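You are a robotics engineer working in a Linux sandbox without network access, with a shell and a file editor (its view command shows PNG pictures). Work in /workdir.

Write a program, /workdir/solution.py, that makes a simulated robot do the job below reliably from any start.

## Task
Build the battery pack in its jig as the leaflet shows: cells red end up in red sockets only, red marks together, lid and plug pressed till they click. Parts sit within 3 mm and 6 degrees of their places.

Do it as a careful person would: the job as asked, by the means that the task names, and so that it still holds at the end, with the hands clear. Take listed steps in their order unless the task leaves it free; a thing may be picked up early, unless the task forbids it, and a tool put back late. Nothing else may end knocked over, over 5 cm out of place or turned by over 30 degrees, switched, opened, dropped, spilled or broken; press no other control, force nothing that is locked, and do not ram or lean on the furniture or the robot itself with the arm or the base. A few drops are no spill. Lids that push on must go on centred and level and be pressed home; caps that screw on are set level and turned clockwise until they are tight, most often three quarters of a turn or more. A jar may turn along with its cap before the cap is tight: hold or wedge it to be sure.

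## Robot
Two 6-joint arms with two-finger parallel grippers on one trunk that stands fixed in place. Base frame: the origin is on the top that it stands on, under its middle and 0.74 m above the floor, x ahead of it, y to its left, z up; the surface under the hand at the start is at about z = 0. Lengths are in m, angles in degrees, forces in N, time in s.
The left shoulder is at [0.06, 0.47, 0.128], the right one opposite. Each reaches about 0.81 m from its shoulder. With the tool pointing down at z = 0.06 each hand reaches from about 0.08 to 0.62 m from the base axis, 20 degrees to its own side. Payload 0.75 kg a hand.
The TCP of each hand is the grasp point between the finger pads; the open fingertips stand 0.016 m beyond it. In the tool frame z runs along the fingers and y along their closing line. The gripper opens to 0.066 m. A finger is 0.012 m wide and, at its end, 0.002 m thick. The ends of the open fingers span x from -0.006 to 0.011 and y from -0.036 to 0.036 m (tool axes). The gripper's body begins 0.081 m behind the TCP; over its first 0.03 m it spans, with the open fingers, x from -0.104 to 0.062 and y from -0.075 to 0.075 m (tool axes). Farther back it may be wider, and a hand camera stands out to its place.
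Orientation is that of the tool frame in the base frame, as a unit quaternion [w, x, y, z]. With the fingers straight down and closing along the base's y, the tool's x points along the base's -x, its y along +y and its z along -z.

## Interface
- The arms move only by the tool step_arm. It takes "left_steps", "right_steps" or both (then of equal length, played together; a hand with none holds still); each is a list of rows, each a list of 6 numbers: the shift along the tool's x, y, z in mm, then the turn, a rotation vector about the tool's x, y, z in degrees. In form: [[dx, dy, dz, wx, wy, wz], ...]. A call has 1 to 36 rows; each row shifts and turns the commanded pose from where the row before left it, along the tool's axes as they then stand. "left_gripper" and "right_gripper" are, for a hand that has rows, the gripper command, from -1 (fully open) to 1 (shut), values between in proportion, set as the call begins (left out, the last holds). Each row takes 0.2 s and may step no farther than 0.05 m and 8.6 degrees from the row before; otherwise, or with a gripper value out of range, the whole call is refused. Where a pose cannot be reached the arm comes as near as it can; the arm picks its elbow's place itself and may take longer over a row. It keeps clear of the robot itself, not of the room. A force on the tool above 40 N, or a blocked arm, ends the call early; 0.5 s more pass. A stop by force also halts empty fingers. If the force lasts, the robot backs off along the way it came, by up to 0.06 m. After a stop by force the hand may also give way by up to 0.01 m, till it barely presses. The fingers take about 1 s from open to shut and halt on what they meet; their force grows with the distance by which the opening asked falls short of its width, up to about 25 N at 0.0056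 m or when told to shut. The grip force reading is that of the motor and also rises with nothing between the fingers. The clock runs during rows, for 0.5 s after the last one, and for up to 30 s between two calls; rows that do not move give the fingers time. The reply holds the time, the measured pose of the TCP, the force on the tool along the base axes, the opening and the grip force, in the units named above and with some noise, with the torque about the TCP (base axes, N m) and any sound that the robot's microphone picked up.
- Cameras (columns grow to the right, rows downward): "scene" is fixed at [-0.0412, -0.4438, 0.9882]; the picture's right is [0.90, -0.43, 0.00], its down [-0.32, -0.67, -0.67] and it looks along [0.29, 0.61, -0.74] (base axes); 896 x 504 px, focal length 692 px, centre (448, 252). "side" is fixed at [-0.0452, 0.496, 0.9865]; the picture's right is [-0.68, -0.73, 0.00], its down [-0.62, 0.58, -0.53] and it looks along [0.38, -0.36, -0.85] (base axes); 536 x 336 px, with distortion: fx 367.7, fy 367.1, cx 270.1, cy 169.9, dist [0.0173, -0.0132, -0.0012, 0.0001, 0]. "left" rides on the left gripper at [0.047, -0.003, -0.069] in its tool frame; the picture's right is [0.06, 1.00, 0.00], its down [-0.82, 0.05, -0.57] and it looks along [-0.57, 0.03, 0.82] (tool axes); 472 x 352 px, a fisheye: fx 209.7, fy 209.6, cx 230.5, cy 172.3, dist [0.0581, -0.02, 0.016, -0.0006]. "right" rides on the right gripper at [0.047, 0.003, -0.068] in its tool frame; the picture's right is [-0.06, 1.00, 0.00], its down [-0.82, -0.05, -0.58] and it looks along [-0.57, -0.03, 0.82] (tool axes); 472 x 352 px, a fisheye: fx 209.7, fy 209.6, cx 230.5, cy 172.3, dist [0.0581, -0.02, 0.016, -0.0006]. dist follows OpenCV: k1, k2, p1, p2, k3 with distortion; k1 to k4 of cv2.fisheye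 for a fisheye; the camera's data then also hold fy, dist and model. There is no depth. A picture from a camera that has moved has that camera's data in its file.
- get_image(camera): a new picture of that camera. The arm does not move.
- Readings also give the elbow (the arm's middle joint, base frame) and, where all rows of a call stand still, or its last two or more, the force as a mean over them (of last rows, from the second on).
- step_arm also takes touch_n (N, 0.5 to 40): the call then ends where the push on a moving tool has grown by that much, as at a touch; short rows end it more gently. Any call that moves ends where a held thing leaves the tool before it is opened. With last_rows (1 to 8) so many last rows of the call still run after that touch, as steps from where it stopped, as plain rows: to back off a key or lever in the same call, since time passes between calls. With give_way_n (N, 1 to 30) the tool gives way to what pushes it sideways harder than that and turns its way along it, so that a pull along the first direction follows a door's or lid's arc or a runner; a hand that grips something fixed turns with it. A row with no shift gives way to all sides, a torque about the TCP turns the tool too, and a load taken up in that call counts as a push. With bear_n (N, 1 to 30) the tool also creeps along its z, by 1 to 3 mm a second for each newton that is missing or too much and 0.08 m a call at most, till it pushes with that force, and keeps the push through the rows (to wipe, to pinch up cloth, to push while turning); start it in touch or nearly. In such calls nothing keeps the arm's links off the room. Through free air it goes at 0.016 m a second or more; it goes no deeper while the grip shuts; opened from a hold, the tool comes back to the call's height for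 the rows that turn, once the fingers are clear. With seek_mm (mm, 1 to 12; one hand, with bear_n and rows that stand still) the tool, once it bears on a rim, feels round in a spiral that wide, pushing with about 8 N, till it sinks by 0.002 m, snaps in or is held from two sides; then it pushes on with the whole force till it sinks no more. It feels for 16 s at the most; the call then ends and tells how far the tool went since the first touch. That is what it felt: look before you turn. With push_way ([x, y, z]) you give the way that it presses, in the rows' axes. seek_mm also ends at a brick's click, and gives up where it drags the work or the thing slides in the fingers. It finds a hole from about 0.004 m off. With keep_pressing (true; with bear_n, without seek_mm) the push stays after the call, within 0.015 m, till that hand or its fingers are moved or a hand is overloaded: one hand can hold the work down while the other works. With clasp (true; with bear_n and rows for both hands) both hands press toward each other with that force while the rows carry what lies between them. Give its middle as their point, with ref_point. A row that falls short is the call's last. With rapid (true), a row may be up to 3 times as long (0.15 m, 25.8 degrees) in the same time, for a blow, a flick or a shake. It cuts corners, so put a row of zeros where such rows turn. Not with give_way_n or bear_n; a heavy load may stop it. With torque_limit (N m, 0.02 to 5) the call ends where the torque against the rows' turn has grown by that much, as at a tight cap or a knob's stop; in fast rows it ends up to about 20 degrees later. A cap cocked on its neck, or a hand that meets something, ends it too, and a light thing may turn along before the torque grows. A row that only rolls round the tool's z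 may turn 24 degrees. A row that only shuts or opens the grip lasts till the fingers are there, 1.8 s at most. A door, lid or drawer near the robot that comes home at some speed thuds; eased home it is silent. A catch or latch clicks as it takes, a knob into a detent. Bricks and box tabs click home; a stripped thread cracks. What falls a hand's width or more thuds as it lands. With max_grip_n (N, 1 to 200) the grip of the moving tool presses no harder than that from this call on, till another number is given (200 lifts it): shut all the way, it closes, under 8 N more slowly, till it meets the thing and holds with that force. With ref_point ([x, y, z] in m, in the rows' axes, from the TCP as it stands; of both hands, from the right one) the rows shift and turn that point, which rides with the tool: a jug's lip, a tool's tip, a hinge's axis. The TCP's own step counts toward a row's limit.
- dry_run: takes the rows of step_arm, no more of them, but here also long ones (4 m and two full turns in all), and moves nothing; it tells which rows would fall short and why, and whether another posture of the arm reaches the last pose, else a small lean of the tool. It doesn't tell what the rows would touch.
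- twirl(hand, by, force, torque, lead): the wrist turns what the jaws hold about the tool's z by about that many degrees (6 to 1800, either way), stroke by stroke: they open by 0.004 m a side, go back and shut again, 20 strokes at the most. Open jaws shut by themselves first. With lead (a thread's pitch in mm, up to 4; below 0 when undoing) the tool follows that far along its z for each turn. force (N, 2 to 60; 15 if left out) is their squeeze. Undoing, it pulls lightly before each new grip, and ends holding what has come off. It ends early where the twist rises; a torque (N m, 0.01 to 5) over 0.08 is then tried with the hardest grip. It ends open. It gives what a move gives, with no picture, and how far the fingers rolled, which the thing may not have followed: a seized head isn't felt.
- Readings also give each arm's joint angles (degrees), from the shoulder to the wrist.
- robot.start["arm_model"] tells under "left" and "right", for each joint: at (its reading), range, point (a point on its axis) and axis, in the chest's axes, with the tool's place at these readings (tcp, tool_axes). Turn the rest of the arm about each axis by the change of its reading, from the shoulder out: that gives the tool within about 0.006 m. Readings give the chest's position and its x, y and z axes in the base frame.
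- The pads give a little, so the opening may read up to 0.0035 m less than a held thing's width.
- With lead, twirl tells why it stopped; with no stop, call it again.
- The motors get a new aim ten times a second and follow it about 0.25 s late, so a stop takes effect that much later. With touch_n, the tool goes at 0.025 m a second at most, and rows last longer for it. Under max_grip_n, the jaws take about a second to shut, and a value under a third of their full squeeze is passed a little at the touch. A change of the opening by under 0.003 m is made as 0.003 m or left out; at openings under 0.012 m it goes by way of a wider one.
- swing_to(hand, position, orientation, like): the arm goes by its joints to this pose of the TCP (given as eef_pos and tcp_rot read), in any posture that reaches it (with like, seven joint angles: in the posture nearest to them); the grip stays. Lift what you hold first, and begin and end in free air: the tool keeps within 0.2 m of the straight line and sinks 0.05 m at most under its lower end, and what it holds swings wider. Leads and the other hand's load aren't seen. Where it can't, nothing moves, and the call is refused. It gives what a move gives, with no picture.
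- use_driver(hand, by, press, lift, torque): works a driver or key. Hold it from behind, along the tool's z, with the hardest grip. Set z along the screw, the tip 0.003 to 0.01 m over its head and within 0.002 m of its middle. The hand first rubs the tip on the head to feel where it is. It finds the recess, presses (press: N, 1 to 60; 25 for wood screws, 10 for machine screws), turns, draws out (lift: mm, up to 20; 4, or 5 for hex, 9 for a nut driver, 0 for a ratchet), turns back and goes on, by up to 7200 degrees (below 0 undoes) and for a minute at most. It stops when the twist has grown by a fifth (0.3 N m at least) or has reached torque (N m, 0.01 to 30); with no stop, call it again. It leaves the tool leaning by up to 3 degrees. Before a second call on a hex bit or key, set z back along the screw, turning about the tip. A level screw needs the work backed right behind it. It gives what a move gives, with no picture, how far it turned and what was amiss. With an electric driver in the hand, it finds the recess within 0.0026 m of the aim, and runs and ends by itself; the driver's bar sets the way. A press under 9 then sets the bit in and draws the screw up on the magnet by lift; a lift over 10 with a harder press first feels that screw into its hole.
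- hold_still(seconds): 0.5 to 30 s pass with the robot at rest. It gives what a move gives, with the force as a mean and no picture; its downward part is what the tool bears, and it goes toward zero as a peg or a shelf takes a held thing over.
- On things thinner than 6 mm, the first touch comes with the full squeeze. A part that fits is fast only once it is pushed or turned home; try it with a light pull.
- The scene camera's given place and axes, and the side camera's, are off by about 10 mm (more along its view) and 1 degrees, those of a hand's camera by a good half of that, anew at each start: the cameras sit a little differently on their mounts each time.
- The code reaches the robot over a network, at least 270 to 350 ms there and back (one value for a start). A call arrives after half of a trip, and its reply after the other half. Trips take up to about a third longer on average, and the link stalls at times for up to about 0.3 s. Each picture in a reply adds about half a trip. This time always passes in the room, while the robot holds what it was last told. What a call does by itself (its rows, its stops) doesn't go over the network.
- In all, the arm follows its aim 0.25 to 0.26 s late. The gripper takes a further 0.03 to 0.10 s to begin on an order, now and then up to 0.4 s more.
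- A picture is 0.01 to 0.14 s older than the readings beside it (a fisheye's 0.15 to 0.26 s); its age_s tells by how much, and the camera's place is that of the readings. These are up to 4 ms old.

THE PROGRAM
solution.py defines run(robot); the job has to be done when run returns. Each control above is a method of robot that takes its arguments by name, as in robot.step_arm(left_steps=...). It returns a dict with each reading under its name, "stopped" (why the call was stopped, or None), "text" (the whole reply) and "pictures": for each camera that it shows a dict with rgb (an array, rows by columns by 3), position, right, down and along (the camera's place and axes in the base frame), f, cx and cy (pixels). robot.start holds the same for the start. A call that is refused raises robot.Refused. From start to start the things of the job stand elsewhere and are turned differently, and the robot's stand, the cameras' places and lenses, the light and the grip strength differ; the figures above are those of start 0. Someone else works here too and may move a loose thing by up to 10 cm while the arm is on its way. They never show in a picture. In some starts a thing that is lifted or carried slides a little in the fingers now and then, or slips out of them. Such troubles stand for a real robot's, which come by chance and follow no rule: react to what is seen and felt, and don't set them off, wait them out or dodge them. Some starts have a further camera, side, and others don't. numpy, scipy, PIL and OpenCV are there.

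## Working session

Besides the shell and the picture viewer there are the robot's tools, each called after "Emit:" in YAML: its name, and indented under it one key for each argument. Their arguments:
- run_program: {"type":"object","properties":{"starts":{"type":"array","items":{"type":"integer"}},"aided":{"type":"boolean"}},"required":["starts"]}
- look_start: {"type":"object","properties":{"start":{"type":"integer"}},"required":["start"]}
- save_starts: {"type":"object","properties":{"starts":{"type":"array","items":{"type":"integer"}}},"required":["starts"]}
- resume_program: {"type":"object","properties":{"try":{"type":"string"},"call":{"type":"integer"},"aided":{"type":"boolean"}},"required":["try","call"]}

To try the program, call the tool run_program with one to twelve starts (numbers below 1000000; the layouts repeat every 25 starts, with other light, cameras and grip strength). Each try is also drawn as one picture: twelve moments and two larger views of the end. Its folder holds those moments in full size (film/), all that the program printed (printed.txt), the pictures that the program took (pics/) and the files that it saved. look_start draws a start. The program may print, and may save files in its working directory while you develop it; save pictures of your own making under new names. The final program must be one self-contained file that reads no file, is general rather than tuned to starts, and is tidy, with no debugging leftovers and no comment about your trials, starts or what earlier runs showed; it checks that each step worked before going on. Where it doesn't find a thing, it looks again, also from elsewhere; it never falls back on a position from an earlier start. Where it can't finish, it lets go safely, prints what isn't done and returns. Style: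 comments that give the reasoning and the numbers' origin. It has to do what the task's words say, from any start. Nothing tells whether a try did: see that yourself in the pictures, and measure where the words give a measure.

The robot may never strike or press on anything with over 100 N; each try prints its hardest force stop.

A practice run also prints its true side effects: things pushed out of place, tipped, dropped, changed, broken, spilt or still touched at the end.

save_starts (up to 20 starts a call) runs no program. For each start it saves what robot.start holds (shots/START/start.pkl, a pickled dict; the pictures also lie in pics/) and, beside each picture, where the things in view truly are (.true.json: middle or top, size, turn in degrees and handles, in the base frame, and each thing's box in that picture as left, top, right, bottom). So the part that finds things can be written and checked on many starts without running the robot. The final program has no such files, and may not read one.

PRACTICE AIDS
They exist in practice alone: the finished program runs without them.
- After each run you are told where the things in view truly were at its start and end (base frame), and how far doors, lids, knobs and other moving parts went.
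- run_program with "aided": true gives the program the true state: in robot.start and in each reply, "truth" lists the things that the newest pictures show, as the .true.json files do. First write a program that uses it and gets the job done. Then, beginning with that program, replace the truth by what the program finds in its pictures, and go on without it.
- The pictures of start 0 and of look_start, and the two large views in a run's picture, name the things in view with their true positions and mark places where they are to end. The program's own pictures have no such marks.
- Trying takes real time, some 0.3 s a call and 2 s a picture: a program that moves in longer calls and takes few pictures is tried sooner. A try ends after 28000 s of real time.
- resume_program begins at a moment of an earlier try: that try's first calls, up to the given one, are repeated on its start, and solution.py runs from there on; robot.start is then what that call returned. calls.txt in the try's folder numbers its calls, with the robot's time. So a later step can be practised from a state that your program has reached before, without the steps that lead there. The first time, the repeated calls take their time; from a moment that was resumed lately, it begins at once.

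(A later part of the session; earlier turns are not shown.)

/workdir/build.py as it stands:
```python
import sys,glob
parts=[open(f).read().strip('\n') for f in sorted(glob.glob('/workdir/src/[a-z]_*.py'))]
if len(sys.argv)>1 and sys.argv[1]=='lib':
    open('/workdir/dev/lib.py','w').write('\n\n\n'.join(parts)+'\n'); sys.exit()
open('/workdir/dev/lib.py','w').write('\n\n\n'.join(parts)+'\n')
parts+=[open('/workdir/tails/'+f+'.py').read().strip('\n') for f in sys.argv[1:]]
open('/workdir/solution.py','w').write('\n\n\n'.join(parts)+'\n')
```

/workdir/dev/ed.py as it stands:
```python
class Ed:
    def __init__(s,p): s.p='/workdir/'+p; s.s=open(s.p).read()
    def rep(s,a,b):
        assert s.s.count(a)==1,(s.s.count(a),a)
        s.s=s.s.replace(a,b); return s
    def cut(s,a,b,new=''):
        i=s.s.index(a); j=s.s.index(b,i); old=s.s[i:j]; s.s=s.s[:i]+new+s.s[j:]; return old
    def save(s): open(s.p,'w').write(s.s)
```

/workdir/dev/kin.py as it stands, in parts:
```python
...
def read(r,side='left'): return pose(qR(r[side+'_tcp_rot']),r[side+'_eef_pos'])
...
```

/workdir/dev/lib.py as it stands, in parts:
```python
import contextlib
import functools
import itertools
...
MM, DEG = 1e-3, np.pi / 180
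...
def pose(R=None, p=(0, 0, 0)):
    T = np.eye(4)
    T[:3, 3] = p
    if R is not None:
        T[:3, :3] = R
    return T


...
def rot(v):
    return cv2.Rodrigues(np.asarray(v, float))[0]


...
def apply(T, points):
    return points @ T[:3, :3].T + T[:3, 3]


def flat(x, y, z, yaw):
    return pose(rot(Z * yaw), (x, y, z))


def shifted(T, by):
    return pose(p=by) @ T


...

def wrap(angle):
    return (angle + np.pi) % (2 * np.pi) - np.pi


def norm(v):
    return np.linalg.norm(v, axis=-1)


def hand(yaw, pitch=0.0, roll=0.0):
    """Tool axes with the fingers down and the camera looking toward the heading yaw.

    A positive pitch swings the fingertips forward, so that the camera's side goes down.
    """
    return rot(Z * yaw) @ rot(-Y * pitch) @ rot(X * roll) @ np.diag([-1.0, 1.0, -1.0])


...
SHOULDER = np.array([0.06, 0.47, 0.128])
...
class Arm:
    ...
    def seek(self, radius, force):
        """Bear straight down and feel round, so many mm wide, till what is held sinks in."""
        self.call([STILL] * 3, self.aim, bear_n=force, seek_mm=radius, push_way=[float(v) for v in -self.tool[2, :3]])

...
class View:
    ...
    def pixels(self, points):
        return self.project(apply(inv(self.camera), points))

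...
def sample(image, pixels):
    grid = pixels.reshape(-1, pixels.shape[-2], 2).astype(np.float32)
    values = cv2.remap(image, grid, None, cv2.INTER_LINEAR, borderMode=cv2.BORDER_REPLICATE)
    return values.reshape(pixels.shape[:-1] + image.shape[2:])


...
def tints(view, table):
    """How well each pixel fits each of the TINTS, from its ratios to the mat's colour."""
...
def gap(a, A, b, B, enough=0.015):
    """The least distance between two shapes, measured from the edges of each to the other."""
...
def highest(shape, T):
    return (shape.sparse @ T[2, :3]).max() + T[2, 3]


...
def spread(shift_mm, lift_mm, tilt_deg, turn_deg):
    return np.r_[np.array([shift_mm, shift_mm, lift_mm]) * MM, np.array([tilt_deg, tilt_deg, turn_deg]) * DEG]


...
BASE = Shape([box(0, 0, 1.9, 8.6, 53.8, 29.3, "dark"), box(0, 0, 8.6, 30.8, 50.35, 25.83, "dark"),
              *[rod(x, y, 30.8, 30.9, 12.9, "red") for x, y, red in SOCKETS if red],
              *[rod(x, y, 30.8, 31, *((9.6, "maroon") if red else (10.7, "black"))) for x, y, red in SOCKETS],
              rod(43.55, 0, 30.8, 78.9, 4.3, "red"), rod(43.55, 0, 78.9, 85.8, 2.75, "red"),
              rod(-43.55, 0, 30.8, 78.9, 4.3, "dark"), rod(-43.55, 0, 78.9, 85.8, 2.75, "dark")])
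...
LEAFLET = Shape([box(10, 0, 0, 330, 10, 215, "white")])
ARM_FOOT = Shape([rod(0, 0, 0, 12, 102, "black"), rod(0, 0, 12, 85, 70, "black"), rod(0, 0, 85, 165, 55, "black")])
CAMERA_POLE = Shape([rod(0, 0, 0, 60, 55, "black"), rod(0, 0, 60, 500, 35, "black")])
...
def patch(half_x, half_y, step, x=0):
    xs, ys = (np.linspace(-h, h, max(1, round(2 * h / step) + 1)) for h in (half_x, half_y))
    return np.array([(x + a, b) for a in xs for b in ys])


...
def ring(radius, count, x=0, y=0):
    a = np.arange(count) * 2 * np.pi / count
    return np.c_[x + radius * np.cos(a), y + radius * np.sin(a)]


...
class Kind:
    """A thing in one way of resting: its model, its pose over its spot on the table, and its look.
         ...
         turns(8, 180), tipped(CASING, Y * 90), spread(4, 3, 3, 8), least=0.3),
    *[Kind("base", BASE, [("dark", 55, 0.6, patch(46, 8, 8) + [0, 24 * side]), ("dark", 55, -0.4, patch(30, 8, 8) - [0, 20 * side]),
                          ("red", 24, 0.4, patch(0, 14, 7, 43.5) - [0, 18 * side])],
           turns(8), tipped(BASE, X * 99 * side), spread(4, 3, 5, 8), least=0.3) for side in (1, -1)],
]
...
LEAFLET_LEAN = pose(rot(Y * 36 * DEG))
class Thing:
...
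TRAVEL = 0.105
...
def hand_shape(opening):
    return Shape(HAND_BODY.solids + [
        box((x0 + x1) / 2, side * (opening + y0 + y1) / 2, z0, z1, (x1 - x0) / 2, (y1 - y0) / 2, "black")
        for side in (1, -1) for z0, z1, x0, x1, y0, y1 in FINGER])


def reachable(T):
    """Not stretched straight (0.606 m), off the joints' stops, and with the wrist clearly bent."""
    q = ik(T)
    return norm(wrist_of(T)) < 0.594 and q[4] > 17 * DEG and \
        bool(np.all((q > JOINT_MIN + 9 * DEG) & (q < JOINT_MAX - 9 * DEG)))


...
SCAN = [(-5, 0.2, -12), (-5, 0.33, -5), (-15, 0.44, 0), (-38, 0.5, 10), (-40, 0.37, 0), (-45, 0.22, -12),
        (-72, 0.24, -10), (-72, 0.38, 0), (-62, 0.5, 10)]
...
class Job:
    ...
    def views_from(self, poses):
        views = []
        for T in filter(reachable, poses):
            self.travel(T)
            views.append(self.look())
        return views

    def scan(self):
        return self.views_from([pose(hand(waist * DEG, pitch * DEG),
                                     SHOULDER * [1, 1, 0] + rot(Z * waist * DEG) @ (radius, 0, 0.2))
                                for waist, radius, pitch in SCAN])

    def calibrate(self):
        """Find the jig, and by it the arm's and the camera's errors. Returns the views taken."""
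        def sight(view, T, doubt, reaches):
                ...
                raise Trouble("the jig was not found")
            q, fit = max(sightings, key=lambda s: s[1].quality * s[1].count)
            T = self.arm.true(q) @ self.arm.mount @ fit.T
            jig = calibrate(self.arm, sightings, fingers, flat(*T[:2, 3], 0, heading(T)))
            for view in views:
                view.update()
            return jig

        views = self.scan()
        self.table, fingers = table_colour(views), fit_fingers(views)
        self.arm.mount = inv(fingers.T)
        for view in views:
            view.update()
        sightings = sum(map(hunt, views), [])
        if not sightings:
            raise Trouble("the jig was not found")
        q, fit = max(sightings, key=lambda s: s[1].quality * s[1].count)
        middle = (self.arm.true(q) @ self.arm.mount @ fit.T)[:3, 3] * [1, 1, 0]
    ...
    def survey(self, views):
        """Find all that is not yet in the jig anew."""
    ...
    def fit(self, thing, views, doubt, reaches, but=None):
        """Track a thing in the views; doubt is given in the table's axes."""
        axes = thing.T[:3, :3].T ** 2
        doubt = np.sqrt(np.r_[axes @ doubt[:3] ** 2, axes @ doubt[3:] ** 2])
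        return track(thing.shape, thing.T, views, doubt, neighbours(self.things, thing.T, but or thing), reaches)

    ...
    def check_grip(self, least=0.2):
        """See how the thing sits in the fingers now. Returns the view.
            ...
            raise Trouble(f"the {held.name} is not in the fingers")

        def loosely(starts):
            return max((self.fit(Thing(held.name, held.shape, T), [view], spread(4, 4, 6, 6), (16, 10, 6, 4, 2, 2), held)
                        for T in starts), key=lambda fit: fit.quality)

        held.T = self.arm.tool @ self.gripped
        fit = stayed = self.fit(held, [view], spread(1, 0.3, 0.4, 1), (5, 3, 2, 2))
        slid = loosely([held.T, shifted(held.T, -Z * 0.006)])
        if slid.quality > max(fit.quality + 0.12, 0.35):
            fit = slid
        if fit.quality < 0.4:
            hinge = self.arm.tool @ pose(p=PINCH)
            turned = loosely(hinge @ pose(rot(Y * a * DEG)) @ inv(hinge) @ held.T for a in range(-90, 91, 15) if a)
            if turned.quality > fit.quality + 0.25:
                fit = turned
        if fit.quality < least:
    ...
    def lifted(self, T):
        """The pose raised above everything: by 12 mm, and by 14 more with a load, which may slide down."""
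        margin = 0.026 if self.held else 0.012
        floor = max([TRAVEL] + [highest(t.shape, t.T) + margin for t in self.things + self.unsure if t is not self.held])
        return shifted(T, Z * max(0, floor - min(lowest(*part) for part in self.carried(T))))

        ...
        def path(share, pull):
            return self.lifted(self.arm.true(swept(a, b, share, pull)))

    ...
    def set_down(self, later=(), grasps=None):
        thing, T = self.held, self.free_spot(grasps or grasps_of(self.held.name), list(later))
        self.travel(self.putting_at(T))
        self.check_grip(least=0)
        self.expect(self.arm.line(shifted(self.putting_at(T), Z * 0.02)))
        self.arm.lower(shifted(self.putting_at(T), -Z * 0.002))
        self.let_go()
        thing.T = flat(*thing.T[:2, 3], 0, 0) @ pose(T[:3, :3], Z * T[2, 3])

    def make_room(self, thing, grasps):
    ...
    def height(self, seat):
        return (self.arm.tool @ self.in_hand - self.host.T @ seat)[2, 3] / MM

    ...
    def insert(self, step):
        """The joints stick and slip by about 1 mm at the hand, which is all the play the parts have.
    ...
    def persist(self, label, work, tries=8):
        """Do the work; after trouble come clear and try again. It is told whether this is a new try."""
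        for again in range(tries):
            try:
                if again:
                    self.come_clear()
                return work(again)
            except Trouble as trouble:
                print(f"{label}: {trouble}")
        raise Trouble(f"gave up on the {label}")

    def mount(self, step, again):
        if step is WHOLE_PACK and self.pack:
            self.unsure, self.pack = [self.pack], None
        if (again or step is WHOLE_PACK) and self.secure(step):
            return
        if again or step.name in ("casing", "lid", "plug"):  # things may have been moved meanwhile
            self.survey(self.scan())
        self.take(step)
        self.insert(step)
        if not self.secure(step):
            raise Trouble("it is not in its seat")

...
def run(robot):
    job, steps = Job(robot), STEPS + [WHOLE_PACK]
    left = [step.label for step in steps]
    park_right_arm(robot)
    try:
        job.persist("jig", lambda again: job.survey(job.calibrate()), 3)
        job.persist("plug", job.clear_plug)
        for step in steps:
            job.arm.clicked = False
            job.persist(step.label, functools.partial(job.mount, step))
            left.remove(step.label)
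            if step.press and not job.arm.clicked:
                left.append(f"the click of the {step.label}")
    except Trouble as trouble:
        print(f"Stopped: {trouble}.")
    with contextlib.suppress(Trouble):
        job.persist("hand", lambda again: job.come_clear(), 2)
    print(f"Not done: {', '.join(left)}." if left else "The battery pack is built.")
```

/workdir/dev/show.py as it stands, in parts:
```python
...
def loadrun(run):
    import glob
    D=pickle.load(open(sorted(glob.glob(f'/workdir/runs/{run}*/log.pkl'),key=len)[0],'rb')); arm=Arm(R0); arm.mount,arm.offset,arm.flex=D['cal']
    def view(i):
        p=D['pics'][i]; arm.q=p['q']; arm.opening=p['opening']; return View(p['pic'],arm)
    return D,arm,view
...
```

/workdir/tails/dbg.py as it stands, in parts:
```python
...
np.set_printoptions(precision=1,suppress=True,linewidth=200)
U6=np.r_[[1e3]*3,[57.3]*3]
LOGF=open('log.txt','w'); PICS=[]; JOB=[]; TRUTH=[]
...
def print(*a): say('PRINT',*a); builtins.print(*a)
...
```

Emit:
resume_program:
  try: "029_start66"
  call: 656
  aided: true

```text
start 66: the program ran to its end; ended at 1081 s after 4 calls; force stops 0; side effects: cp plug is still touched; picture: runs/030_start66/film.png
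truly, at the start (base frame, m): pack base middle [0.17, 0.215, 0.043], turned 124.0 degrees; pack cell middle [0.298, 0.082, 0.035], turned 0.0 degrees; pack cell middle [0.245, 0.412, 0.04], turned -93.0 degrees; pack cell middle [0.272, 0.489, 0.035], turned 127.0 degrees; pack cell middle [0.295, 0.362, 0.04], turned -93.0 degrees; pack cell middle [0.479, 0.202, 0.035], turned -151.0 degrees; pack cell middle [0.349, 0.407, 0.04], turned -93.0 degrees; pack casing middle [0.508, 0.109, 0.035], turned -130.0 degrees; contact lid middle [0.381, 0.007, 0.01], turned 105.0 degrees; safety plug middle [0.531, 0.342, 0.007], turned -28.0 degrees; motor arm middle [0.387, -0.273, 0.018], turned -89.0 degrees; motor arm middle [0.458, -0.273, 0.018], turned -86.0 degrees; cell stand middle [0.296, 0.386, 0.011], turned -93.0 degrees; motor arm middle [0.315, -0.273, 0.018], turned -93.0 degrees; leaflet middle [0.679, -0.505, 0.133], turned -90.0 degrees; motor arm middle [0.252, -0.273, 0.018], turned -88.0 degrees
truly, at the end (base frame, m): pack base middle [0.36, 0.215, 0.051], turned -90.0 degrees; pack cell middle [0.373, 0.215, 0.051], turned 56.0 degrees; pack cell middle [0.348, 0.215, 0.051], turned -123.0 degrees; pack cell middle [0.348, 0.19, 0.051], turned 50.0 degrees; pack cell middle [0.372, 0.19, 0.051], turned 167.0 degrees; pack cell middle [0.348, 0.239, 0.051], turned 146.0 degrees; pack cell middle [0.372, 0.24, 0.051], turned -123.0 degrees; pack casing middle [0.36, 0.215, 0.051], turned -90.0 degrees; contact lid middle [0.361, 0.214, 0.098], turned -90.0 degrees; safety plug middle [0.361, 0.227, 0.114], turned 88.0 degrees; cell stand middle [0.296, 0.386, 0.011], turned -93.0 degrees; plug stand middle [0.485, 0.375, 0.007], turned -90.0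 degrees; motor arm middle [0.387, -0.273, 0.018], turned -89.0 degrees; motor arm middle [0.458, -0.273, 0.018], turned -86.0 degrees; motor arm middle [0.315, -0.273, 0.018], turned -93.0 degrees; leaflet middle [0.679, -0.505, 0.133], turned -90.0 degrees
[('contact lid', [0.36, 0.215, 0.098], 0, -91.0), ('safety plug', [0.36, 0.227, 0.116], 1, 87.0)]
1080.4 stopped in row 3 (left hand): it sank and bears again, or is held from two sides; the commanded pose is now the measured one ['the left tool went since the first touch: [0.0002, -0.0004, -0.0017]', 'heard: snap'] [-1.6, 2.1, 0.5]
[('contact lid', [0.361, 0.214, 0.098], 0, -90.0), ('safety plug', [0.361, 0.227, 0.114], 1, 88.0)]
```

```bash
cd /workdir && cat > dev/polar.py <<'E'
import sys; sys.path.insert(0,'dev')
from show import *
import re
ims=[]
for run in ('029_start69','029_start70'):
    D,arm,view=loadrun(run); txt=open(f'runs/{run}/log.txt').read()
    first=int(re.findall(r'INSPECT True.*pic (\d+)',txt)[0]); sixth=int(re.findall(r'INSPECT True.*pic (\d+)',txt)[6])
    print([(t['centre'][:2],t['tilt']) for t in D['pics'][sixth]['truth'] if t['name']=='pack cell'])
    for i in (first-1,sixth-1):
        ims.append(cv2.resize(D['pics'][i]['pic']['rgb'][0:170,110:370],None,fx=2.2,fy=2.2,interpolation=cv2.INTER_CUBIC))
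cv2.imwrite('/tmp/s.png',np.vstack([np.hstack(ims[:2]),np.hstack(ims[2:])])[...,::-1])
E
python dev/polar.py
```

```text
[([0.347, 0.24], 0), ([0.347, 0.215], 180), ([0.371, 0.215], 0), ([0.372, 0.24], 180), ([0.347, 0.19], 0), ([0.371, 0.19], 180)]
[([0.298, 0.24], 0), ([0.322, 0.241], 180), ([0.322, 0.216], 0), ([0.298, 0.216], 180), ([0.297, 0.19], 0), ([0.322, 0.191], 180)]
```

View /tmp/s.png

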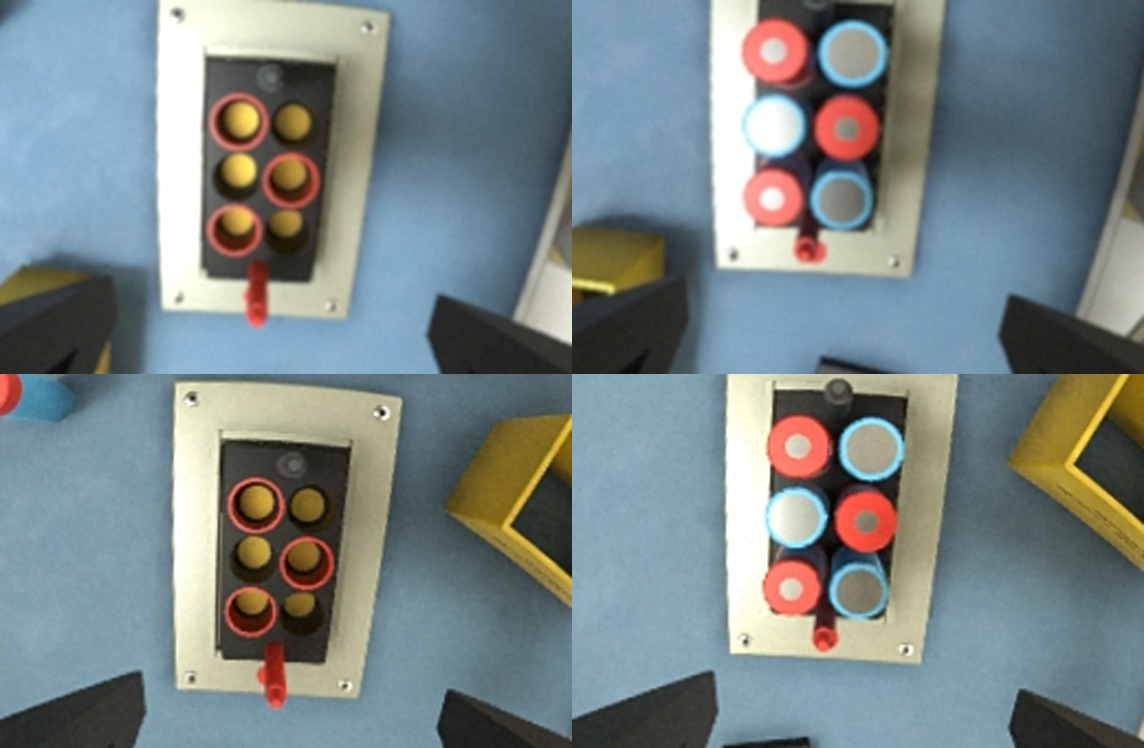

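```bash
cd /workdir && cat > dev/sockets.py <<'E'
import sys; sys.path.insert(0,'dev')
from show import *
import re,glob
seen={}
for d in sorted(glob.glob('runs/02[1-9]_*'))+sorted(glob.glob('runs/01[6-9]_*'))+sorted(glob.glob('runs/020_*')):
    run=d[5:]; n=int(run.split('start')[1])%25
    if n in seen: continue
    try:
        txt=open(d+'/log.txt').read(); first=int(re.findall(r'INSPECT True.*pic (\d+)',txt)[0]); D,arm,view=loadrun(run)
    except Exception: continue
    v=view(first-1); T=[f[1] for f in D['pics'][first-1]['fits'] if f[3]=='base']
    if not T: continue
    red=tints(v,D['table'])[...,0]
    seen[n]=[round(float(sample(red,v.pixels(apply(T[0],np.c_[ring(11.8,24,x,y),np.full(24,31)]*MM))).mean()),1) for x,y,r in SOCKETS]
    del D
print([r for *_,r in SOCKETS])
for n in sorted(seen): print(n,seen[n])
E
python dev/sockets.py; awk 'length>120{print FILENAME": "FNR": "length}' src/*.py
```

```text
[False, True, True, False, True, False]
0 [0.2, 1.0, 1.0, 0.2, 1.0, 0.2]
1 [0.2, 1.0, 1.0, 0.2, 1.0, 0.2]
2 [0.2, 1.0, 1.0, 0.2, 0.9, 0.2]
3 [0.1, 1.0, 0.9, 0.2, 0.9, 0.1]
4 [0.3, 1.0, 1.0, 0.3, 1.0, 0.2]
5 [0.2, 1.0, 0.9, 0.2, 0.9, 0.2]
6 [0.2, 1.0, 1.0, 0.2, 1.0, 0.2]
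7 [0.3, 1.0, 1.0, 0.2, 1.0, 0.2]
8 [0.2, 1.0, 1.0, 0.2, 0.9, 0.1]
9 [0.3, 1.0, 1.0, 0.2, 1.0, 0.2]
10 [0.3, 1.0, 1.0, 0.2, 1.0, 0.2]
11 [0.2, 1.0, 1.0, 0.2, 1.0, 0.2]
12 [0.1, 0.9, 0.9, 0.2, 0.8, 0.2]
13 [0.2, 1.0, 0.9, 0.2, 0.9, 0.2]
14 [0.2, 1.0, 0.9, 0.2, 0.9, 0.2]
15 [0.2, 1.0, 1.0, 0.2, 1.0, 0.2]
16 [0.2, 1.0, 1.0, 0.2, 0.9, 0.2]
17 [0.2, 1.0, 1.0, 0.2, 1.0, 0.2]
18 [0.2, 1.0, 1.0, 0.2, 1.0, 0.2]
19 [0.2, 1.0, 0.9, 0.2, 1.0, 0.2]
20 [0.2, 1.0, 1.0, 0.2, 0.9, 0.2]
21 [0.2, 1.0, 1.0, 0.2, 0.9, 0.2]
22 [0.2, 1.0, 0.9, 0.2, 0.9, 0.2]
23 [0.2, 1.0, 1.0, 0.2, 1.0, 0.2]
24 [0.3, 1.0, 1.0, 0.2, 1.0, 0.2]
src/e_find.py: 134: 132
src/g_job.py: 176: 121
src/g_job.py: 208: 121
```

```bash
cd /workdir && cat > /tmp/e2.py <<'E'
import sys; sys.path.insert(0,'/workdir/dev')
from ed import Ed
e=Ed('src/a_geom.py')
e.rep('''import contextlib
''','''"""Builds the battery pack in its jig: base, six cells, casing, lid and plug, in the leaflet's order.

The left arm does it all, by its hand camera. The joint readings are several degrees off and the
parts have 1 mm of play, so the arm first calibrates itself on the jig. Things are found by their
colours and then measured by fitting a model's edges to the pictures. Each part is measured again
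in the fingers, lined up over its seat, let in by feel and looked at once it is in. Whatever goes
wrong ends in a Trouble: the hand comes clear, the bench is surveyed anew and the step repeated.

Lengths are in m and angles in radians, unless mm or degrees are named.
"""
import contextlib
''')
e.save()
e=Ed('src/e_find.py')
e.rep('''    *[Kind("base", BASE, [("dark", 55, 0.6, patch(46, 8, 8) + [0, 24 * side]), ("dark", 55, -0.4, patch(30, 8, 8) - [0, 20 * side]),
''','''    *[Kind("base", BASE, [("dark", 55, 0.6, patch(46, 8, 8) + [0, 24 * side]),
                          ("dark", 55, -0.4, patch(30, 8, 8) - [0, 20 * side]),
''')
e.save()
e=Ed('src/g_job.py')
e.rep('''        slid = loosely([held.T''','''        slid = loosely([held.T''')
e.rep('''        def loosely(starts):
            return max((self.fit(Thing(held.name, held.shape, T), [view], spread(4, 4, 6, 6), (16, 10, 6, 4, 2, 2), held)
                        for T in starts), key=lambda fit: fit.quality)
''','''        def loosely(starts):
            guesses = [Thing(held.name, held.shape, T) for T in starts]
            return max((self.fit(guess, [view], spread(4, 4, 6, 6), (16, 10, 6, 4, 2, 2), held) for guess in guesses),
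                       key=lambda fit: fit.quality)
''')
e.rep('''        floor = max([TRAVEL] + [highest(t.shape, t.T) + margin for t in self.things + self.unsure if t is not self.held])
        return shifted(T, Z * max(0, floor - min(''','''        tops = [highest(t.shape, t.T) + margin for t in self.things + self.unsure if t is not self.held]
        return shifted(T, Z * max(0, max([TRAVEL] + tops) - min(''')
e.rep('''    def scan(self):
        return self.views_from([pose(hand(waist * DEG, pitch * DEG),
                                     SHOULDER * [1, 1, 0] + rot(Z * waist * DEG) @ (radius, 0, 0.2))
                                for waist, radius, pitch in SCAN])

    def calibrate(self):
''','''    def scan(self, again):
        """Views of the whole mat. When a step keeps failing they are taken from elsewhere: 8 degrees
        round, 20 mm out or in and with the hand turned, past glare and whatever hides a part."""
        aside = (0, 0, 1, -1)[again % 4]
        return self.views_from([
            pose(hand((waist + 25 * aside) * DEG, pitch * DEG),
                 SHOULDER * [1, 1, 0] + rot(Z * (waist + 8 * aside) * DEG) @ (radius + 0.02 * aside, 0, 0.2))
            for waist, radius, pitch in SCAN])

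    def calibrate(self, again):
''')
e.rep("        views = self.scan()\n","        views = self.scan(again)\n")
e.rep('''moved meanwhile
            self.survey(self.scan())''','''moved meanwhile
            self.survey(self.scan(again))''')
e.rep('''        if again:
            self.survey(self.scan())''','''        if again:
            self.survey(self.scan(again))''')
e.rep("job.survey(job.calibrate()), 3)","job.survey(job.calibrate(again)), 4)")
e.rep("It is told whether this is a new try.","It is told how often it has failed.")
e.rep('''        self.check_grip(least=0)
        return arm.clicked or sank or self.height(seat) < step.rim - 3.5
''','''        self.check_grip(least=0)
        entered = sank or self.height(seat) < step.rim - 3.5
        if entered and not arm.clicked:
            arm.seek(2, 18)  # feeling round ends after 16 s, whether or not it has come to the full push
        return arm.clicked or entered
''')
e.save()
E
python /tmp/e2.py && python build.py && awk 'length>120{print FILENAME": "FNR": "length}' solution.py; python -m pyflakes solution.py 2>&1 | head; python - <<'E'
import sys; sys.path.insert(0,'/workdir/dev')
from lib import *
for aside in (0,1,-1):
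    print(aside,[reachable(pose(hand((w + 25 * aside) * DEG, p * DEG), SHOULDER * [1, 1, 0] + rot(Z * (w + 8 * aside) * DEG) @ (r + 0.02 * aside, 0, 0.2))) for w,r,p in SCAN])
import ast,re
src=open('/workdir/solution.py').read(); t=ast.parse(src)
names=[n.name for n in ast.walk(t) if isinstance(n,(ast.FunctionDef,ast.ClassDef))]+[x.id for n in t.body if isinstance(n,ast.Assign) for tg in n.targets for x in ast.walk(tg) if isinstance(x,ast.Name)]
print('unused',[n for n in names if len(re.findall(r'\b'+n+r'\b',src))<2])
attrs=set(n.attr for n in ast.walk(t) if isinstance(n,ast.Attribute) and isinstance(n.ctx,ast.Store)); loads=set(n.attr for n in ast.walk(t) if isinstance(n,ast.Attribute) and isinstance(n.ctx,ast.Load))
print(attrs-loads)
E
```

```text
python3.13: No module named pyflakes
0 [True, True, True, True, True, True, True, True, True]
1 [True, True, True, True, True, True, True, True, True]
-1 [True, True, True, True, True, True, True, True, True]
unused ['wrap', 'run']
set()
```

```bash
cd /workdir && python - <<'E'
import sys; sys.path.insert(0,'/workdir/dev')
from ed import Ed
e=Ed('src/a_geom.py'); w=e.cut('def wrap(angle):','def norm(v):'); e.save()
e=Ed('tails/dbg.py'); e.rep("U6=np.r_",w+"U6=np.r_"); e.save()
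E
python build.py && python - <<'E'
import sys; sys.path.insert(0,'/workdir/dev')
from lib import *
fixed=[(ARM_FOOT, pose(p=SHOULDER * [1, 1, 0])),(CAMERA_POLE, pose(p=X * 0.035)),(LEAFLET,flat(.57,.2,0,0)@LEAFLET_LEAN)]
for aside in (0,1,-1):
    P=[pose(hand((w + 25 * aside) * DEG, p * DEG), SHOULDER * [1, 1, 0] + rot(Z * (w + 8 * aside) * DEG) @ (r + 0.02 * aside, 0, 0.2)) for w,r,p in SCAN]
    print(aside,[round(1e3*min(gap(hand_shape(66),T,*f,0.1) for f in fixed)) for T in P])
E
grep -h SURVEY runs/02[6-9]*/log.txt | grep -o "leaflet.*" | sort | awk '{print $2,$3}' | tr -d '[' | sort -n | sed -n '1p;2p;3p;$p'
```

```text
0 [100, 100, 100, 100, 100, 100, 84, 59, 100]
1 [100, 100, 100, 100, 100, 100, 100, 100, 100]
-1 [100, 100, 100, 100, 100, 100, 97, -14, 80]
585 208
585 208
585 208
689 230
```

```bash
cd /workdir && python - <<'E'
import sys; sys.path.insert(0,'/workdir/dev')
from lib import *
fixed=[(ARM_FOOT, pose(p=SHOULDER * [1, 1, 0])),(CAMERA_POLE, pose(p=X * 0.035)),(LEAFLET,flat(.48,.208,0,0)@LEAFLET_LEAN)]
for dw,dr,dh in ((0,0,0),(8,.02,25),(8,0,25),(3,-.03,-25),(0,-.03,-25),(4,-.02,-25),(6,-.02,-25)):
    P=[pose(hand((w + dh) * DEG, p * DEG), SHOULDER * [1, 1, 0] + rot(Z * (w + dw) * DEG) @ (r + dr, 0, 0.2)) for w,r,p in SCAN]
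    print(dw,dr,dh,[round(1e3*min(gap(hand_shape(66),T,*f,0.1) for f in fixed)) if reachable(T) else None for T in P])
E
```

```text
0 0 0 [100, 100, 65, 100, 100, 100, 84, 59, 100]
8 0.02 25 [100, 100, 42, 68, 100, 100, 100, 100, 100]
8 0 25 [100, 100, 58, 82, 100, 100, 100, 100, 100]
3 -0.03 -25 [92, 100, 78, 100, 100, 100, 100, 45, 100]
0 -0.03 -25 [93, 100, 82, 100, 100, 100, 100, 28, 100]
4 -0.02 -25 [100, 100, 69, 96, 100, 100, 100, 49, 100]
6 -0.02 -25 [99, 100, 67, 89, 100, 100, 100, 62, 100]
```

```bash
cd /workdir && python - <<'E'
import sys; sys.path.insert(0,'/workdir/dev')
from ed import Ed
e=Ed('src/g_job.py')
e.cut('    def scan(self, again):','    def calibrate(self, again):','''    def scan(self, again):
        """Views of the whole mat. When a step keeps failing they are taken from elsewhere, past glare
        and whatever hides a part: 6 degrees round, 20 mm out or in and with the hand turned."""
        aside = (0, 0, 1, -1)[again % 4]
        return self.views_from([
            pose(hand((waist + 25 * aside) * DEG, pitch * DEG),
                 SHOULDER * [1, 1, 0] + rot(Z * (waist + 6 * abs(aside)) * DEG) @ (radius + 0.02 * aside, 0, 0.2))
            for waist, radius, pitch in SCAN])

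''')
e.save()
E
python build.py dbg; (time python dev/t_job.py 2>&1 | tail -4 | cut -c1-200)
```

```text
21 3s n12 plug* c4 w22 t0; ->[480 440]
22 3s n12 casing* c7 w3 t20; ->[380  60]; plug* c4 w22 t0; ->[440 440]
23 3s n12 
24 3s n12 casing* c6 w3 t10; ->[380  60]
real	1m16.805s
user	1m16.672s
sys	0m0.124s
```

Emit:
run_program:
  starts: [71,72,73,74,75,76,77,78]
  aided: true

```text
start 71: the program ran to its end; ended at 1110 s after 652 calls; force stops 0; side effects: none; picture: runs/031_start71/film.png
truly, at the start (base frame, m): pack base middle [0.478, 0.08, 0.043], turned 162.0 degrees; pack cell middle [0.206, 0.159, 0.035], turned 147.0 degrees; pack cell middle [0.298, 0.414, 0.04], turned -90.0 degrees; pack cell middle [0.215, 0.419, 0.035], turned -104.0 degrees; pack cell middle [0.35, 0.366, 0.04], turned -90.0 degrees; pack cell middle [0.443, 0.346, 0.035], turned -35.0 degrees; pack cell middle [0.402, 0.414, 0.04], turned -90.0 degrees; pack casing middle [0.222, 0.257, 0.035], turned 128.0 degrees; contact lid middle [0.358, -0.001, 0.01], turned -83.0 degrees; safety plug middle [0.499, 0.481, 0.007], turned 101.0 degrees; motor arm middle [0.387, -0.273, 0.018], turned -89.0 degrees; motor arm middle [0.458, -0.273, 0.018], turned -86.0 degrees; motor arm middle [0.315, -0.273, 0.018], turned -93.0 degrees; cell stand middle [0.35, 0.39, 0.011], turned -90.0 degrees; leaflet middle [0.679, -0.505, 0.133], turned -90.0 degrees; motor arm middle [0.252, -0.273, 0.018], turned -88.0 degrees
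truly, at the end (base frame, m): pack base middle [0.36, 0.215, 0.051], turned -90.0 degrees; pack cell middle [0.348, 0.189, 0.051], turned 136.0 degrees; pack cell middle [0.348, 0.214, 0.051], turned -123.0 degrees; pack cell middle [0.348, 0.24, 0.051], turned -177.0 degrees; pack cell middle [0.373, 0.24, 0.051], turned -122.0 degrees; pack cell middle [0.373, 0.215, 0.051], turned -18.0 degrees; pack cell middle [0.372, 0.189, 0.051], turned -168.0 degrees; pack casing middle [0.36, 0.214, 0.051], turned 90.0 degrees; contact lid middle [0.36, 0.215, 0.097], turned -90.0 degrees; safety plug middle [0.361, 0.226, 0.113], turned 90.0 degrees; cell stand middle [0.349, 0.39, 0.011], turned -90.0 degrees; motor arm middle [0.387, -0.273, 0.018], turned -89.0 degrees; motor arm middle [0.458, -0.273, 0.018], turned -86.0 degrees; plug stand middle [0.485, 0.375, 0.007], turned -90.0 degrees; motor arm middle [0.315, -0.273, 0.018], turned -93.0 degrees; leaflet middle [0.679, -0.505, 0.133], turned -90.0 degrees
base: the held thing left the tool
cell 6: the held thing left the tool
The battery pack is built.

start 72: the program ran to its end; ended at 980 s after 604 calls; force stops 0; side effects: none; picture: runs/031_start72/film.png
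truly, at the start (base frame, m): pack base middle [0.2, 0.194, 0.043], turned 39.0 degrees; pack cell middle [0.205, 0.281, 0.035], turned 72.0 degrees; pack cell middle [0.209, 0.422, 0.04], turned -89.0 degrees; pack cell middle [0.429, 0.346, 0.035], turned 69.0 degrees; pack cell middle [0.262, 0.375, 0.04], turned -89.0 degrees; pack cell middle [0.477, 0.141, 0.035], turned -155.0 degrees; pack cell middle [0.313, 0.424, 0.04], turned -89.0 degrees; pack casing middle [0.488, 0.031, 0.035], turned 53.0 degrees; contact lid middle [0.237, 0.017, 0.01], turned -114.0 degrees; safety plug middle [0.46, 0.466, 0.007], turned 100.0 degrees; speed controller middle [0.275, -0.14, 0.005], turned -82.0 degrees; flight controller middle [0.355, -0.14, 0.005], turned -104.0 degrees; cell stand middle [0.261, 0.399, 0.011], turned -89.0 degrees; flight camera middle [0.425, -0.141, 0.013], turned -78.0 degrees; plug stand middle [0.485, 0.375, 0.007], turned -90.0 degrees; click-in battery middle [0.515, -0.17, 0.015], turned -95.0 degrees
truly, at the end (base frame, m): pack base middle [0.361, 0.214, 0.051], turned -90.0 degrees; pack cell middle [0.348, 0.24, 0.051], turned 41.0 degrees; pack cell middle [0.348, 0.215, 0.051], turned -122.0 degrees; pack cell middle [0.373, 0.215, 0.051], turned 78.0 degrees; pack cell middle [0.372, 0.19, 0.051], turned -14.0 degrees; pack cell middle [0.348, 0.19, 0.051], turned 169.0 degrees; pack cell middle [0.373, 0.24, 0.051], turned -125.0 degrees; pack casing middle [0.361, 0.214, 0.051], turned 90.0 degrees; contact lid middle [0.361, 0.214, 0.098], turned -90.0 degrees; safety plug middle [0.361, 0.226, 0.114], turned 90.0 degrees; motor arm middle [0.315, -0.273, 0.018], turned -93.0 degrees; motor arm middle [0.252, -0.273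, 0.018], turned -88.0 degrees; motor arm middle [0.387, -0.273, 0.018], turned -89.0 degrees; plug stand middle [0.485, 0.375, 0.007], turned -90.0 degrees; cell stand middle [0.261, 0.399, 0.011], turned -89.0 degrees; motor arm middle [0.458, -0.273, 0.018], turned -86.0 degrees
The battery pack is built.

start 73: the program ran to its end; ended at 926 s after 585 calls; force stops 0; side effects: none; picture: runs/031_start73/film.png
truly, at the start (base frame, m): pack base middle [0.205, 0.159, 0.043], turned -62.0 degrees; pack cell middle [0.207, 0.36, 0.035], turned 152.0 degrees; pack cell middle [0.295, 0.411, 0.04], turned -90.0 degrees; pack cell middle [0.227, 0.406, 0.035], turned -116.0 degrees; pack cell middle [0.347, 0.363, 0.04], turned -90.0 degrees; pack cell middle [0.438, 0.375, 0.035], turned -95.0 degrees; pack cell middle [0.399, 0.411, 0.04], turned -90.0 degrees; pack casing middle [0.272, -0.012, 0.035], turned 114.0 degrees; contact lid middle [0.437, 0.04, 0.01], turned -110.0 degrees; safety plug middle [0.508, 0.308, 0.007], turned -145.0 degrees; speed controller middle [0.275, -0.14, 0.005], turned -82.0 degrees; flight controller middle [0.355, -0.14, 0.005], turned -104.0 degrees; flight camera middle [0.425, -0.141, 0.013], turned -78.0 degrees; cell stand middle [0.347, 0.387, 0.011], turned -90.0 degrees; click-in battery middle [0.515, -0.17, 0.015], turned -95.0 degrees; motor arm middle [0.315, -0.273, 0.018], turned -93.0 degrees
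truly, at the end (base frame, m): pack base middle [0.36, 0.215, 0.051], turned -90.0 degrees; pack cell middle [0.348, 0.24, 0.051], turned 138.0 degrees; pack cell middle [0.349, 0.215, 0.051], turned -123.0 degrees; pack cell middle [0.348, 0.189, 0.051], turned 169.0 degrees; pack cell middle [0.373, 0.19, 0.051], turned -32.0 degrees; pack cell middle [0.373, 0.215, 0.051], turned -79.0 degrees; pack cell middle [0.373, 0.24, 0.051], turned -122.0 degrees; pack casing middle [0.361, 0.214, 0.051], turned 90.0 degrees; contact lid middle [0.361, 0.215, 0.098], turned -90.0 degrees; safety plug middle [0.36, 0.227, 0.115], turned 89.0 degrees; cell stand middle [0.346, 0.387, 0.011], turned -90.0 degrees; motor arm middle [0.315, -0.273, 0.018], turned -93.0 degrees; motor arm middle [0.252, -0.273, 0.018], turned -88.0 degrees; motor arm middle [0.387, -0.273, 0.018], turned -89.0 degrees; plug stand middle [0.485, 0.375, 0.007], turned -90.0 degrees; motor arm middle [0.458, -0.273, 0.018], turned -86.0 degrees
The battery pack is built.

start 74: the program ran to its end; ended at 1206 s after 718 calls; force stops 1, the hardest at 48 N; side effects: none; picture: runs/031_start74/film.png
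truly, at the start (base frame, m): pack base middle [0.142, 0.211, 0.043], turned 10.0 degrees; pack cell middle [0.243, 0.243, 0.035], turned -171.0 degrees; pack cell middle [0.232, 0.419, 0.04], turned -82.0 degrees; pack cell middle [0.284, 0.426, 0.04], turned -82.0 degrees; pack cell middle [0.29, 0.378, 0.04], turned -82.0 degrees; pack cell middle [0.496, 0.284, 0.035], turned -45.0 degrees; pack cell middle [0.336, 0.433, 0.04], turned -82.0 degrees; pack casing middle [0.474, 0.049, 0.035], turned 63.0 degrees; contact lid middle [0.27, 0.033, 0.01], turned -104.0 degrees; safety plug middle [0.472, 0.412, 0.011], turned 119.0 degrees; speed controller middle [0.275, -0.14, 0.005], turned -82.0 degrees; flight controller middle [0.355, -0.14, 0.005], turned -104.0 degrees; flight camera middle [0.425, -0.141, 0.013], turned -78.0 degrees; cell stand middle [0.287, 0.402, 0.011], turned -82.0 degrees; plug stand middle [0.456, 0.437, 0.007], turned -62.0 degrees; click-in battery middle [0.515, -0.17, 0.015], turned -95.0 degrees
truly, at the end (base frame, m): pack base middle [0.36, 0.215, 0.051], turned -90.0 degrees; pack cell middle [0.349, 0.24, 0.051], turned 144.0 degrees; pack cell middle [0.348, 0.215, 0.051], turned -123.0 degrees; pack cell middle [0.348, 0.19, 0.051], turned -111.0 degrees; pack cell middle [0.372, 0.19, 0.051], turned -11.0 degrees; pack cell middle [0.372, 0.215, 0.051], turned -13.0 degrees; pack cell middle [0.373, 0.24, 0.051], turned -114.0 degrees; pack casing middle [0.361, 0.215, 0.051], turned 90.0 degrees; contact lid middle [0.36, 0.215, 0.097], turned -90.0 degrees; safety plug middle [0.36, 0.227, 0.113], turned 91.0 degrees; motor arm middle [0.315, -0.273, 0.018], turned -93.0 degrees; motor arm middle [0.252, -0.273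, 0.018], turned -88.0 degrees; motor arm middle [0.387, -0.273, 0.018], turned -89.0 degrees; cell stand middle [0.287, 0.402, 0.011], turned -82.0 degrees; motor arm middle [0.458, -0.273, 0.018], turned -86.0 degrees; plug stand middle [0.455, 0.437, 0.007], turned -62.0 degrees
cell 6: the held thing left the tool
casing: the held thing left the tool
Not done: the click of the lid.

start 75: the program ran to its end; ended at 989 s after 568 calls; force stops 0; side effects: none; picture: runs/031_start75/film.png
truly, at the start (base frame, m): pack base middle [0.215, 0.142, 0.043], turned 91.0 degrees; pack cell middle [0.186, 0.227, 0.035], turned -143.0 degrees; pack cell middle [0.229, 0.412, 0.04], turned -99.0 degrees; pack cell middle [0.264, 0.49, 0.035], turned 26.0 degrees; pack cell middle [0.273, 0.356, 0.04], turned -99.0 degrees; pack cell middle [0.449, 0.254, 0.035], turned -2.0 degrees; pack cell middle [0.332, 0.396, 0.04], turned -99.0 degrees; pack casing middle [0.44, 0.064, 0.035], turned -172.0 degrees; contact lid middle [0.487, -0.027, 0.01], turned 11.0 degrees; safety plug middle [0.449, 0.504, 0.007], turned 15.0 degrees; motor arm middle [0.387, -0.273, 0.018], turned -89.0 degrees; motor arm middle [0.458, -0.273, 0.018], turned -86.0 degrees; motor arm middle [0.315, -0.273, 0.018], turned -93.0 degrees; leaflet middle [0.679, -0.505, 0.133], turned -90.0 degrees; motor arm middle [0.252, -0.273, 0.018], turned -88.0 degrees; cell stand middle [0.277, 0.38, 0.011], turned -99.0 degrees
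truly, at the end (base frame, m): pack base middle [0.36, 0.215, 0.051], turned -90.0 degrees; pack cell middle [0.348, 0.24, 0.051], turned -169.0 degrees; pack cell middle [0.372, 0.19, 0.051], turned -32.0 degrees; pack cell middle [0.348, 0.19, 0.051], turned -48.0 degrees; pack cell middle [0.348, 0.214, 0.051], turned -115.0 degrees; pack cell middle [0.372, 0.214, 0.051], turned 34.0 degrees; pack cell middle [0.372, 0.239, 0.051], turned -125.0 degrees; pack casing middle [0.361, 0.214, 0.051], turned 90.0 degrees; contact lid middle [0.361, 0.214, 0.098], turned -90.0 degrees; safety plug middle [0.36, 0.226, 0.115], turned 89.0 degrees; cell stand middle [0.276, 0.38, 0.011], turned -99.0 degrees; motor arm middle [0.387, -0.273, 0.018], turned -89.0 degrees; motor arm middle [0.458, -0.273, 0.018], turned -86.0 degrees; plug stand middle [0.485, 0.375, 0.007], turned -90.0 degrees; motor arm middle [0.315, -0.273, 0.018], turned -93.0 degrees; leaflet middle [0.679, -0.505, 0.133], turned -90.0 degrees
base: the base is not where it was
The battery pack is built.

start 76: the program ran to its end; ended at 1142 s after 702 calls; force stops 0; side effects: none; picture: runs/031_start76/film.png
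truly, at the start (base frame, m): pack base middle [0.287, 0.058, 0.043], turned 165.0 degrees; pack cell middle [0.221, 0.216, 0.035], turned -165.0 degrees; pack cell middle [0.257, 0.431, 0.04], turned -97.0 degrees; pack cell middle [0.308, 0.425, 0.04], turned -97.0 degrees; pack cell middle [0.303, 0.377, 0.04], turned -97.0 degrees; pack cell middle [0.423, 0.256, 0.035], turned 118.0 degrees; pack cell middle [0.36, 0.419, 0.04], turned -97.0 degrees; pack casing middle [0.153, 0.135, 0.035], turned 0.0 degrees; contact lid middle [0.399, -0.062, 0.01], turned 3.0 degrees; safety plug middle [0.471, 0.38, 0.01], turned -149.0 degrees; leaflet middle [0.629, -0.505, 0.133], turned -90.0 degrees; motor arm middle [0.408, -0.273, 0.018], turned -86.0 degrees; motor arm middle [0.337, -0.273, 0.018], turned -89.0 degrees; cell stand middle [0.306, 0.401, 0.011], turned -97.0 degrees; motor arm middle [0.265, -0.273, 0.018], turned -93.0 degrees; motor arm middle [0.202, -0.273, 0.018], turned -88.0 degrees
truly, at the end (base frame, m): pack base middle [0.31, 0.215, 0.051], turned -90.0 degrees; pack cell middle [0.323, 0.215, 0.051], turned -101.0 degrees; pack cell middle [0.297, 0.216, 0.051], turned -125.0 degrees; pack cell middle [0.298, 0.24, 0.051], turned -124.0 degrees; pack cell middle [0.322, 0.19, 0.051], turned -36.0 degrees; pack cell middle [0.298, 0.191, 0.051], turned -49.0 degrees; pack cell middle [0.322, 0.24, 0.051], turned -124.0 degrees; pack casing middle [0.309, 0.215, 0.051], turned -90.0 degrees; contact lid middle [0.31, 0.215, 0.098], turned -90.0 degrees; safety plug middle [0.31, 0.226, 0.115], turned 91.0 degrees; leaflet middle [0.629, -0.505, 0.133], turned -90.0 degrees; cell stand middle [0.304, 0.401, 0.011], turned -96.0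 degrees; plug stand middle [0.433, 0.363, 0.007], turned -97.0 degrees; motor arm middle [0.408, -0.273, 0.018], turned -86.0 degrees; motor arm middle [0.337, -0.273, 0.018], turned -89.0 degrees; leaflet middle [0.6, 0.176, 0.133], turned -91.0 degrees
cell 2: the held thing left the tool
plug: the fingers did not close on the plug
The battery pack is built.

start 77: the program ran to its end; ended at 1002 s after 612 calls; force stops 0; side effects: none; picture: runs/031_start77/film.png
truly, at the start (base frame, m): pack base middle [0.256, 0.06, 0.043], turned 160.0 degrees; pack cell middle [0.173, 0.225, 0.035], turned 0.0 degrees; pack cell middle [0.298, 0.414, 0.04], turned -90.0 degrees; pack cell middle [0.458, 0.461, 0.035], turned -119.0 degrees; pack cell middle [0.35, 0.366, 0.04], turned -90.0 degrees; pack cell middle [0.514, 0.25, 0.035], turned -168.0 degrees; pack cell middle [0.402, 0.414, 0.04], turned -90.0 degrees; pack casing middle [0.485, -0.018, 0.035], turned 13.0 degrees; contact lid middle [0.37, 0.028, 0.01], turned -87.0 degrees; safety plug middle [0.496, 0.325, 0.007], turned 179.0 degrees; motor arm middle [0.387, -0.273, 0.018], turned -89.0 degrees; motor arm middle [0.458, -0.273, 0.018], turned -86.0 degrees; motor arm middle [0.315, -0.273, 0.018], turned -93.0 degrees; leaflet middle [0.679, -0.505, 0.133], turned -90.0 degrees; cell stand middle [0.35, 0.39, 0.011], turned -90.0 degrees; motor arm middle [0.252, -0.273, 0.018], turned -88.0 degrees
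truly, at the end (base frame, m): pack base middle [0.36, 0.215, 0.051], turned -90.0 degrees; pack cell middle [0.348, 0.189, 0.051], turned -17.0 degrees; pack cell middle [0.348, 0.214, 0.051], turned -123.0 degrees; pack cell middle [0.373, 0.215, 0.051], turned -122.0 degrees; pack cell middle [0.372, 0.19, 0.051], turned -168.0 degrees; pack cell middle [0.348, 0.24, 0.051], turned 130.0 degrees; pack cell middle [0.373, 0.239, 0.051], turned -123.0 degrees; pack casing middle [0.36, 0.214, 0.051], turned 90.0 degrees; contact lid middle [0.361, 0.215, 0.097], turned -90.0 degrees; safety plug middle [0.36, 0.226, 0.113], turned 89.0 degrees; cell stand middle [0.35, 0.39, 0.011], turned -90.0 degrees; motor arm middle [0.387, -0.273, 0.018], turned -89.0 degrees; motor arm middle [0.458, -0.273, 0.018], turned -86.0 degrees; plug stand middle [0.485, 0.375, 0.007], turned -90.0 degrees; motor arm middle [0.315, -0.273, 0.018], turned -93.0 degrees; leaflet middle [0.679, -0.505, 0.133], turned -90.0 degrees
casing: a finger met something beside the casing
The battery pack is built.

start 78: the program ran to its end; ended at 993 s after 618 calls; force stops 0; side effects: none; picture: runs/031_start78/film.png
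truly, at the start (base frame, m): pack base middle [0.214, -0.005, 0.043], turned -43.0 degrees; pack cell middle [0.199, 0.321, 0.035], turned -73.0 degrees; pack cell middle [0.275, 0.416, 0.04], turned -92.0 degrees; pack cell middle [0.327, 0.414, 0.04], turned -92.0 degrees; pack cell middle [0.325, 0.366, 0.04], turned -92.0 degrees; pack cell middle [0.511, 0.32, 0.035], turned -102.0 degrees; pack cell middle [0.379, 0.412, 0.04], turned -92.0 degrees; pack casing middle [0.227, 0.179, 0.035], turned 86.0 degrees; contact lid middle [0.461, 0.018, 0.01], turned 132.0 degrees; safety plug middle [0.505, 0.478, 0.007], turned 74.0 degrees; cell stand middle [0.326, 0.39, 0.011], turned -92.0 degrees; motor arm middle [0.387, -0.273, 0.018], turned -89.0 degrees; motor arm middle [0.458, -0.273, 0.018], turned -86.0 degrees; motor arm middle [0.315, -0.273, 0.018], turned -93.0 degrees; plug stand middle [0.485, 0.375, 0.007], turned -90.0 degrees; leaflet middle [0.679, -0.505, 0.133], turned -90.0 degrees
truly, at the end (base frame, m): pack base middle [0.36, 0.215, 0.051], turned -90.0 degrees; pack cell middle [0.373, 0.215, 0.051], turned -29.0 degrees; pack cell middle [0.348, 0.215, 0.051], turned -122.0 degrees; pack cell middle [0.348, 0.19, 0.051], turned -108.0 degrees; pack cell middle [0.372, 0.19, 0.051], turned -32.0 degrees; pack cell middle [0.348, 0.239, 0.051], turned -175.0 degrees; pack cell middle [0.373, 0.24, 0.051], turned -123.0 degrees; pack casing middle [0.36, 0.215, 0.051], turned 90.0 degrees; contact lid middle [0.361, 0.214, 0.098], turned -90.0 degrees; safety plug middle [0.361, 0.226, 0.114], turned 90.0 degrees; cell stand middle [0.326, 0.39, 0.011], turned -92.0 degrees; motor arm middle [0.387, -0.273, 0.018], turned -89.0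 degrees; motor arm middle [0.458, -0.273, 0.018], turned -86.0 degrees; plug stand middle [0.485, 0.375, 0.007], turned -90.0 degrees; motor arm middle [0.315, -0.273, 0.018], turned -93.0 degrees; leaflet middle [0.679, -0.505, 0.133], turned -90.0 degrees
lid: the lid is not where it was
The battery pack is built.
```

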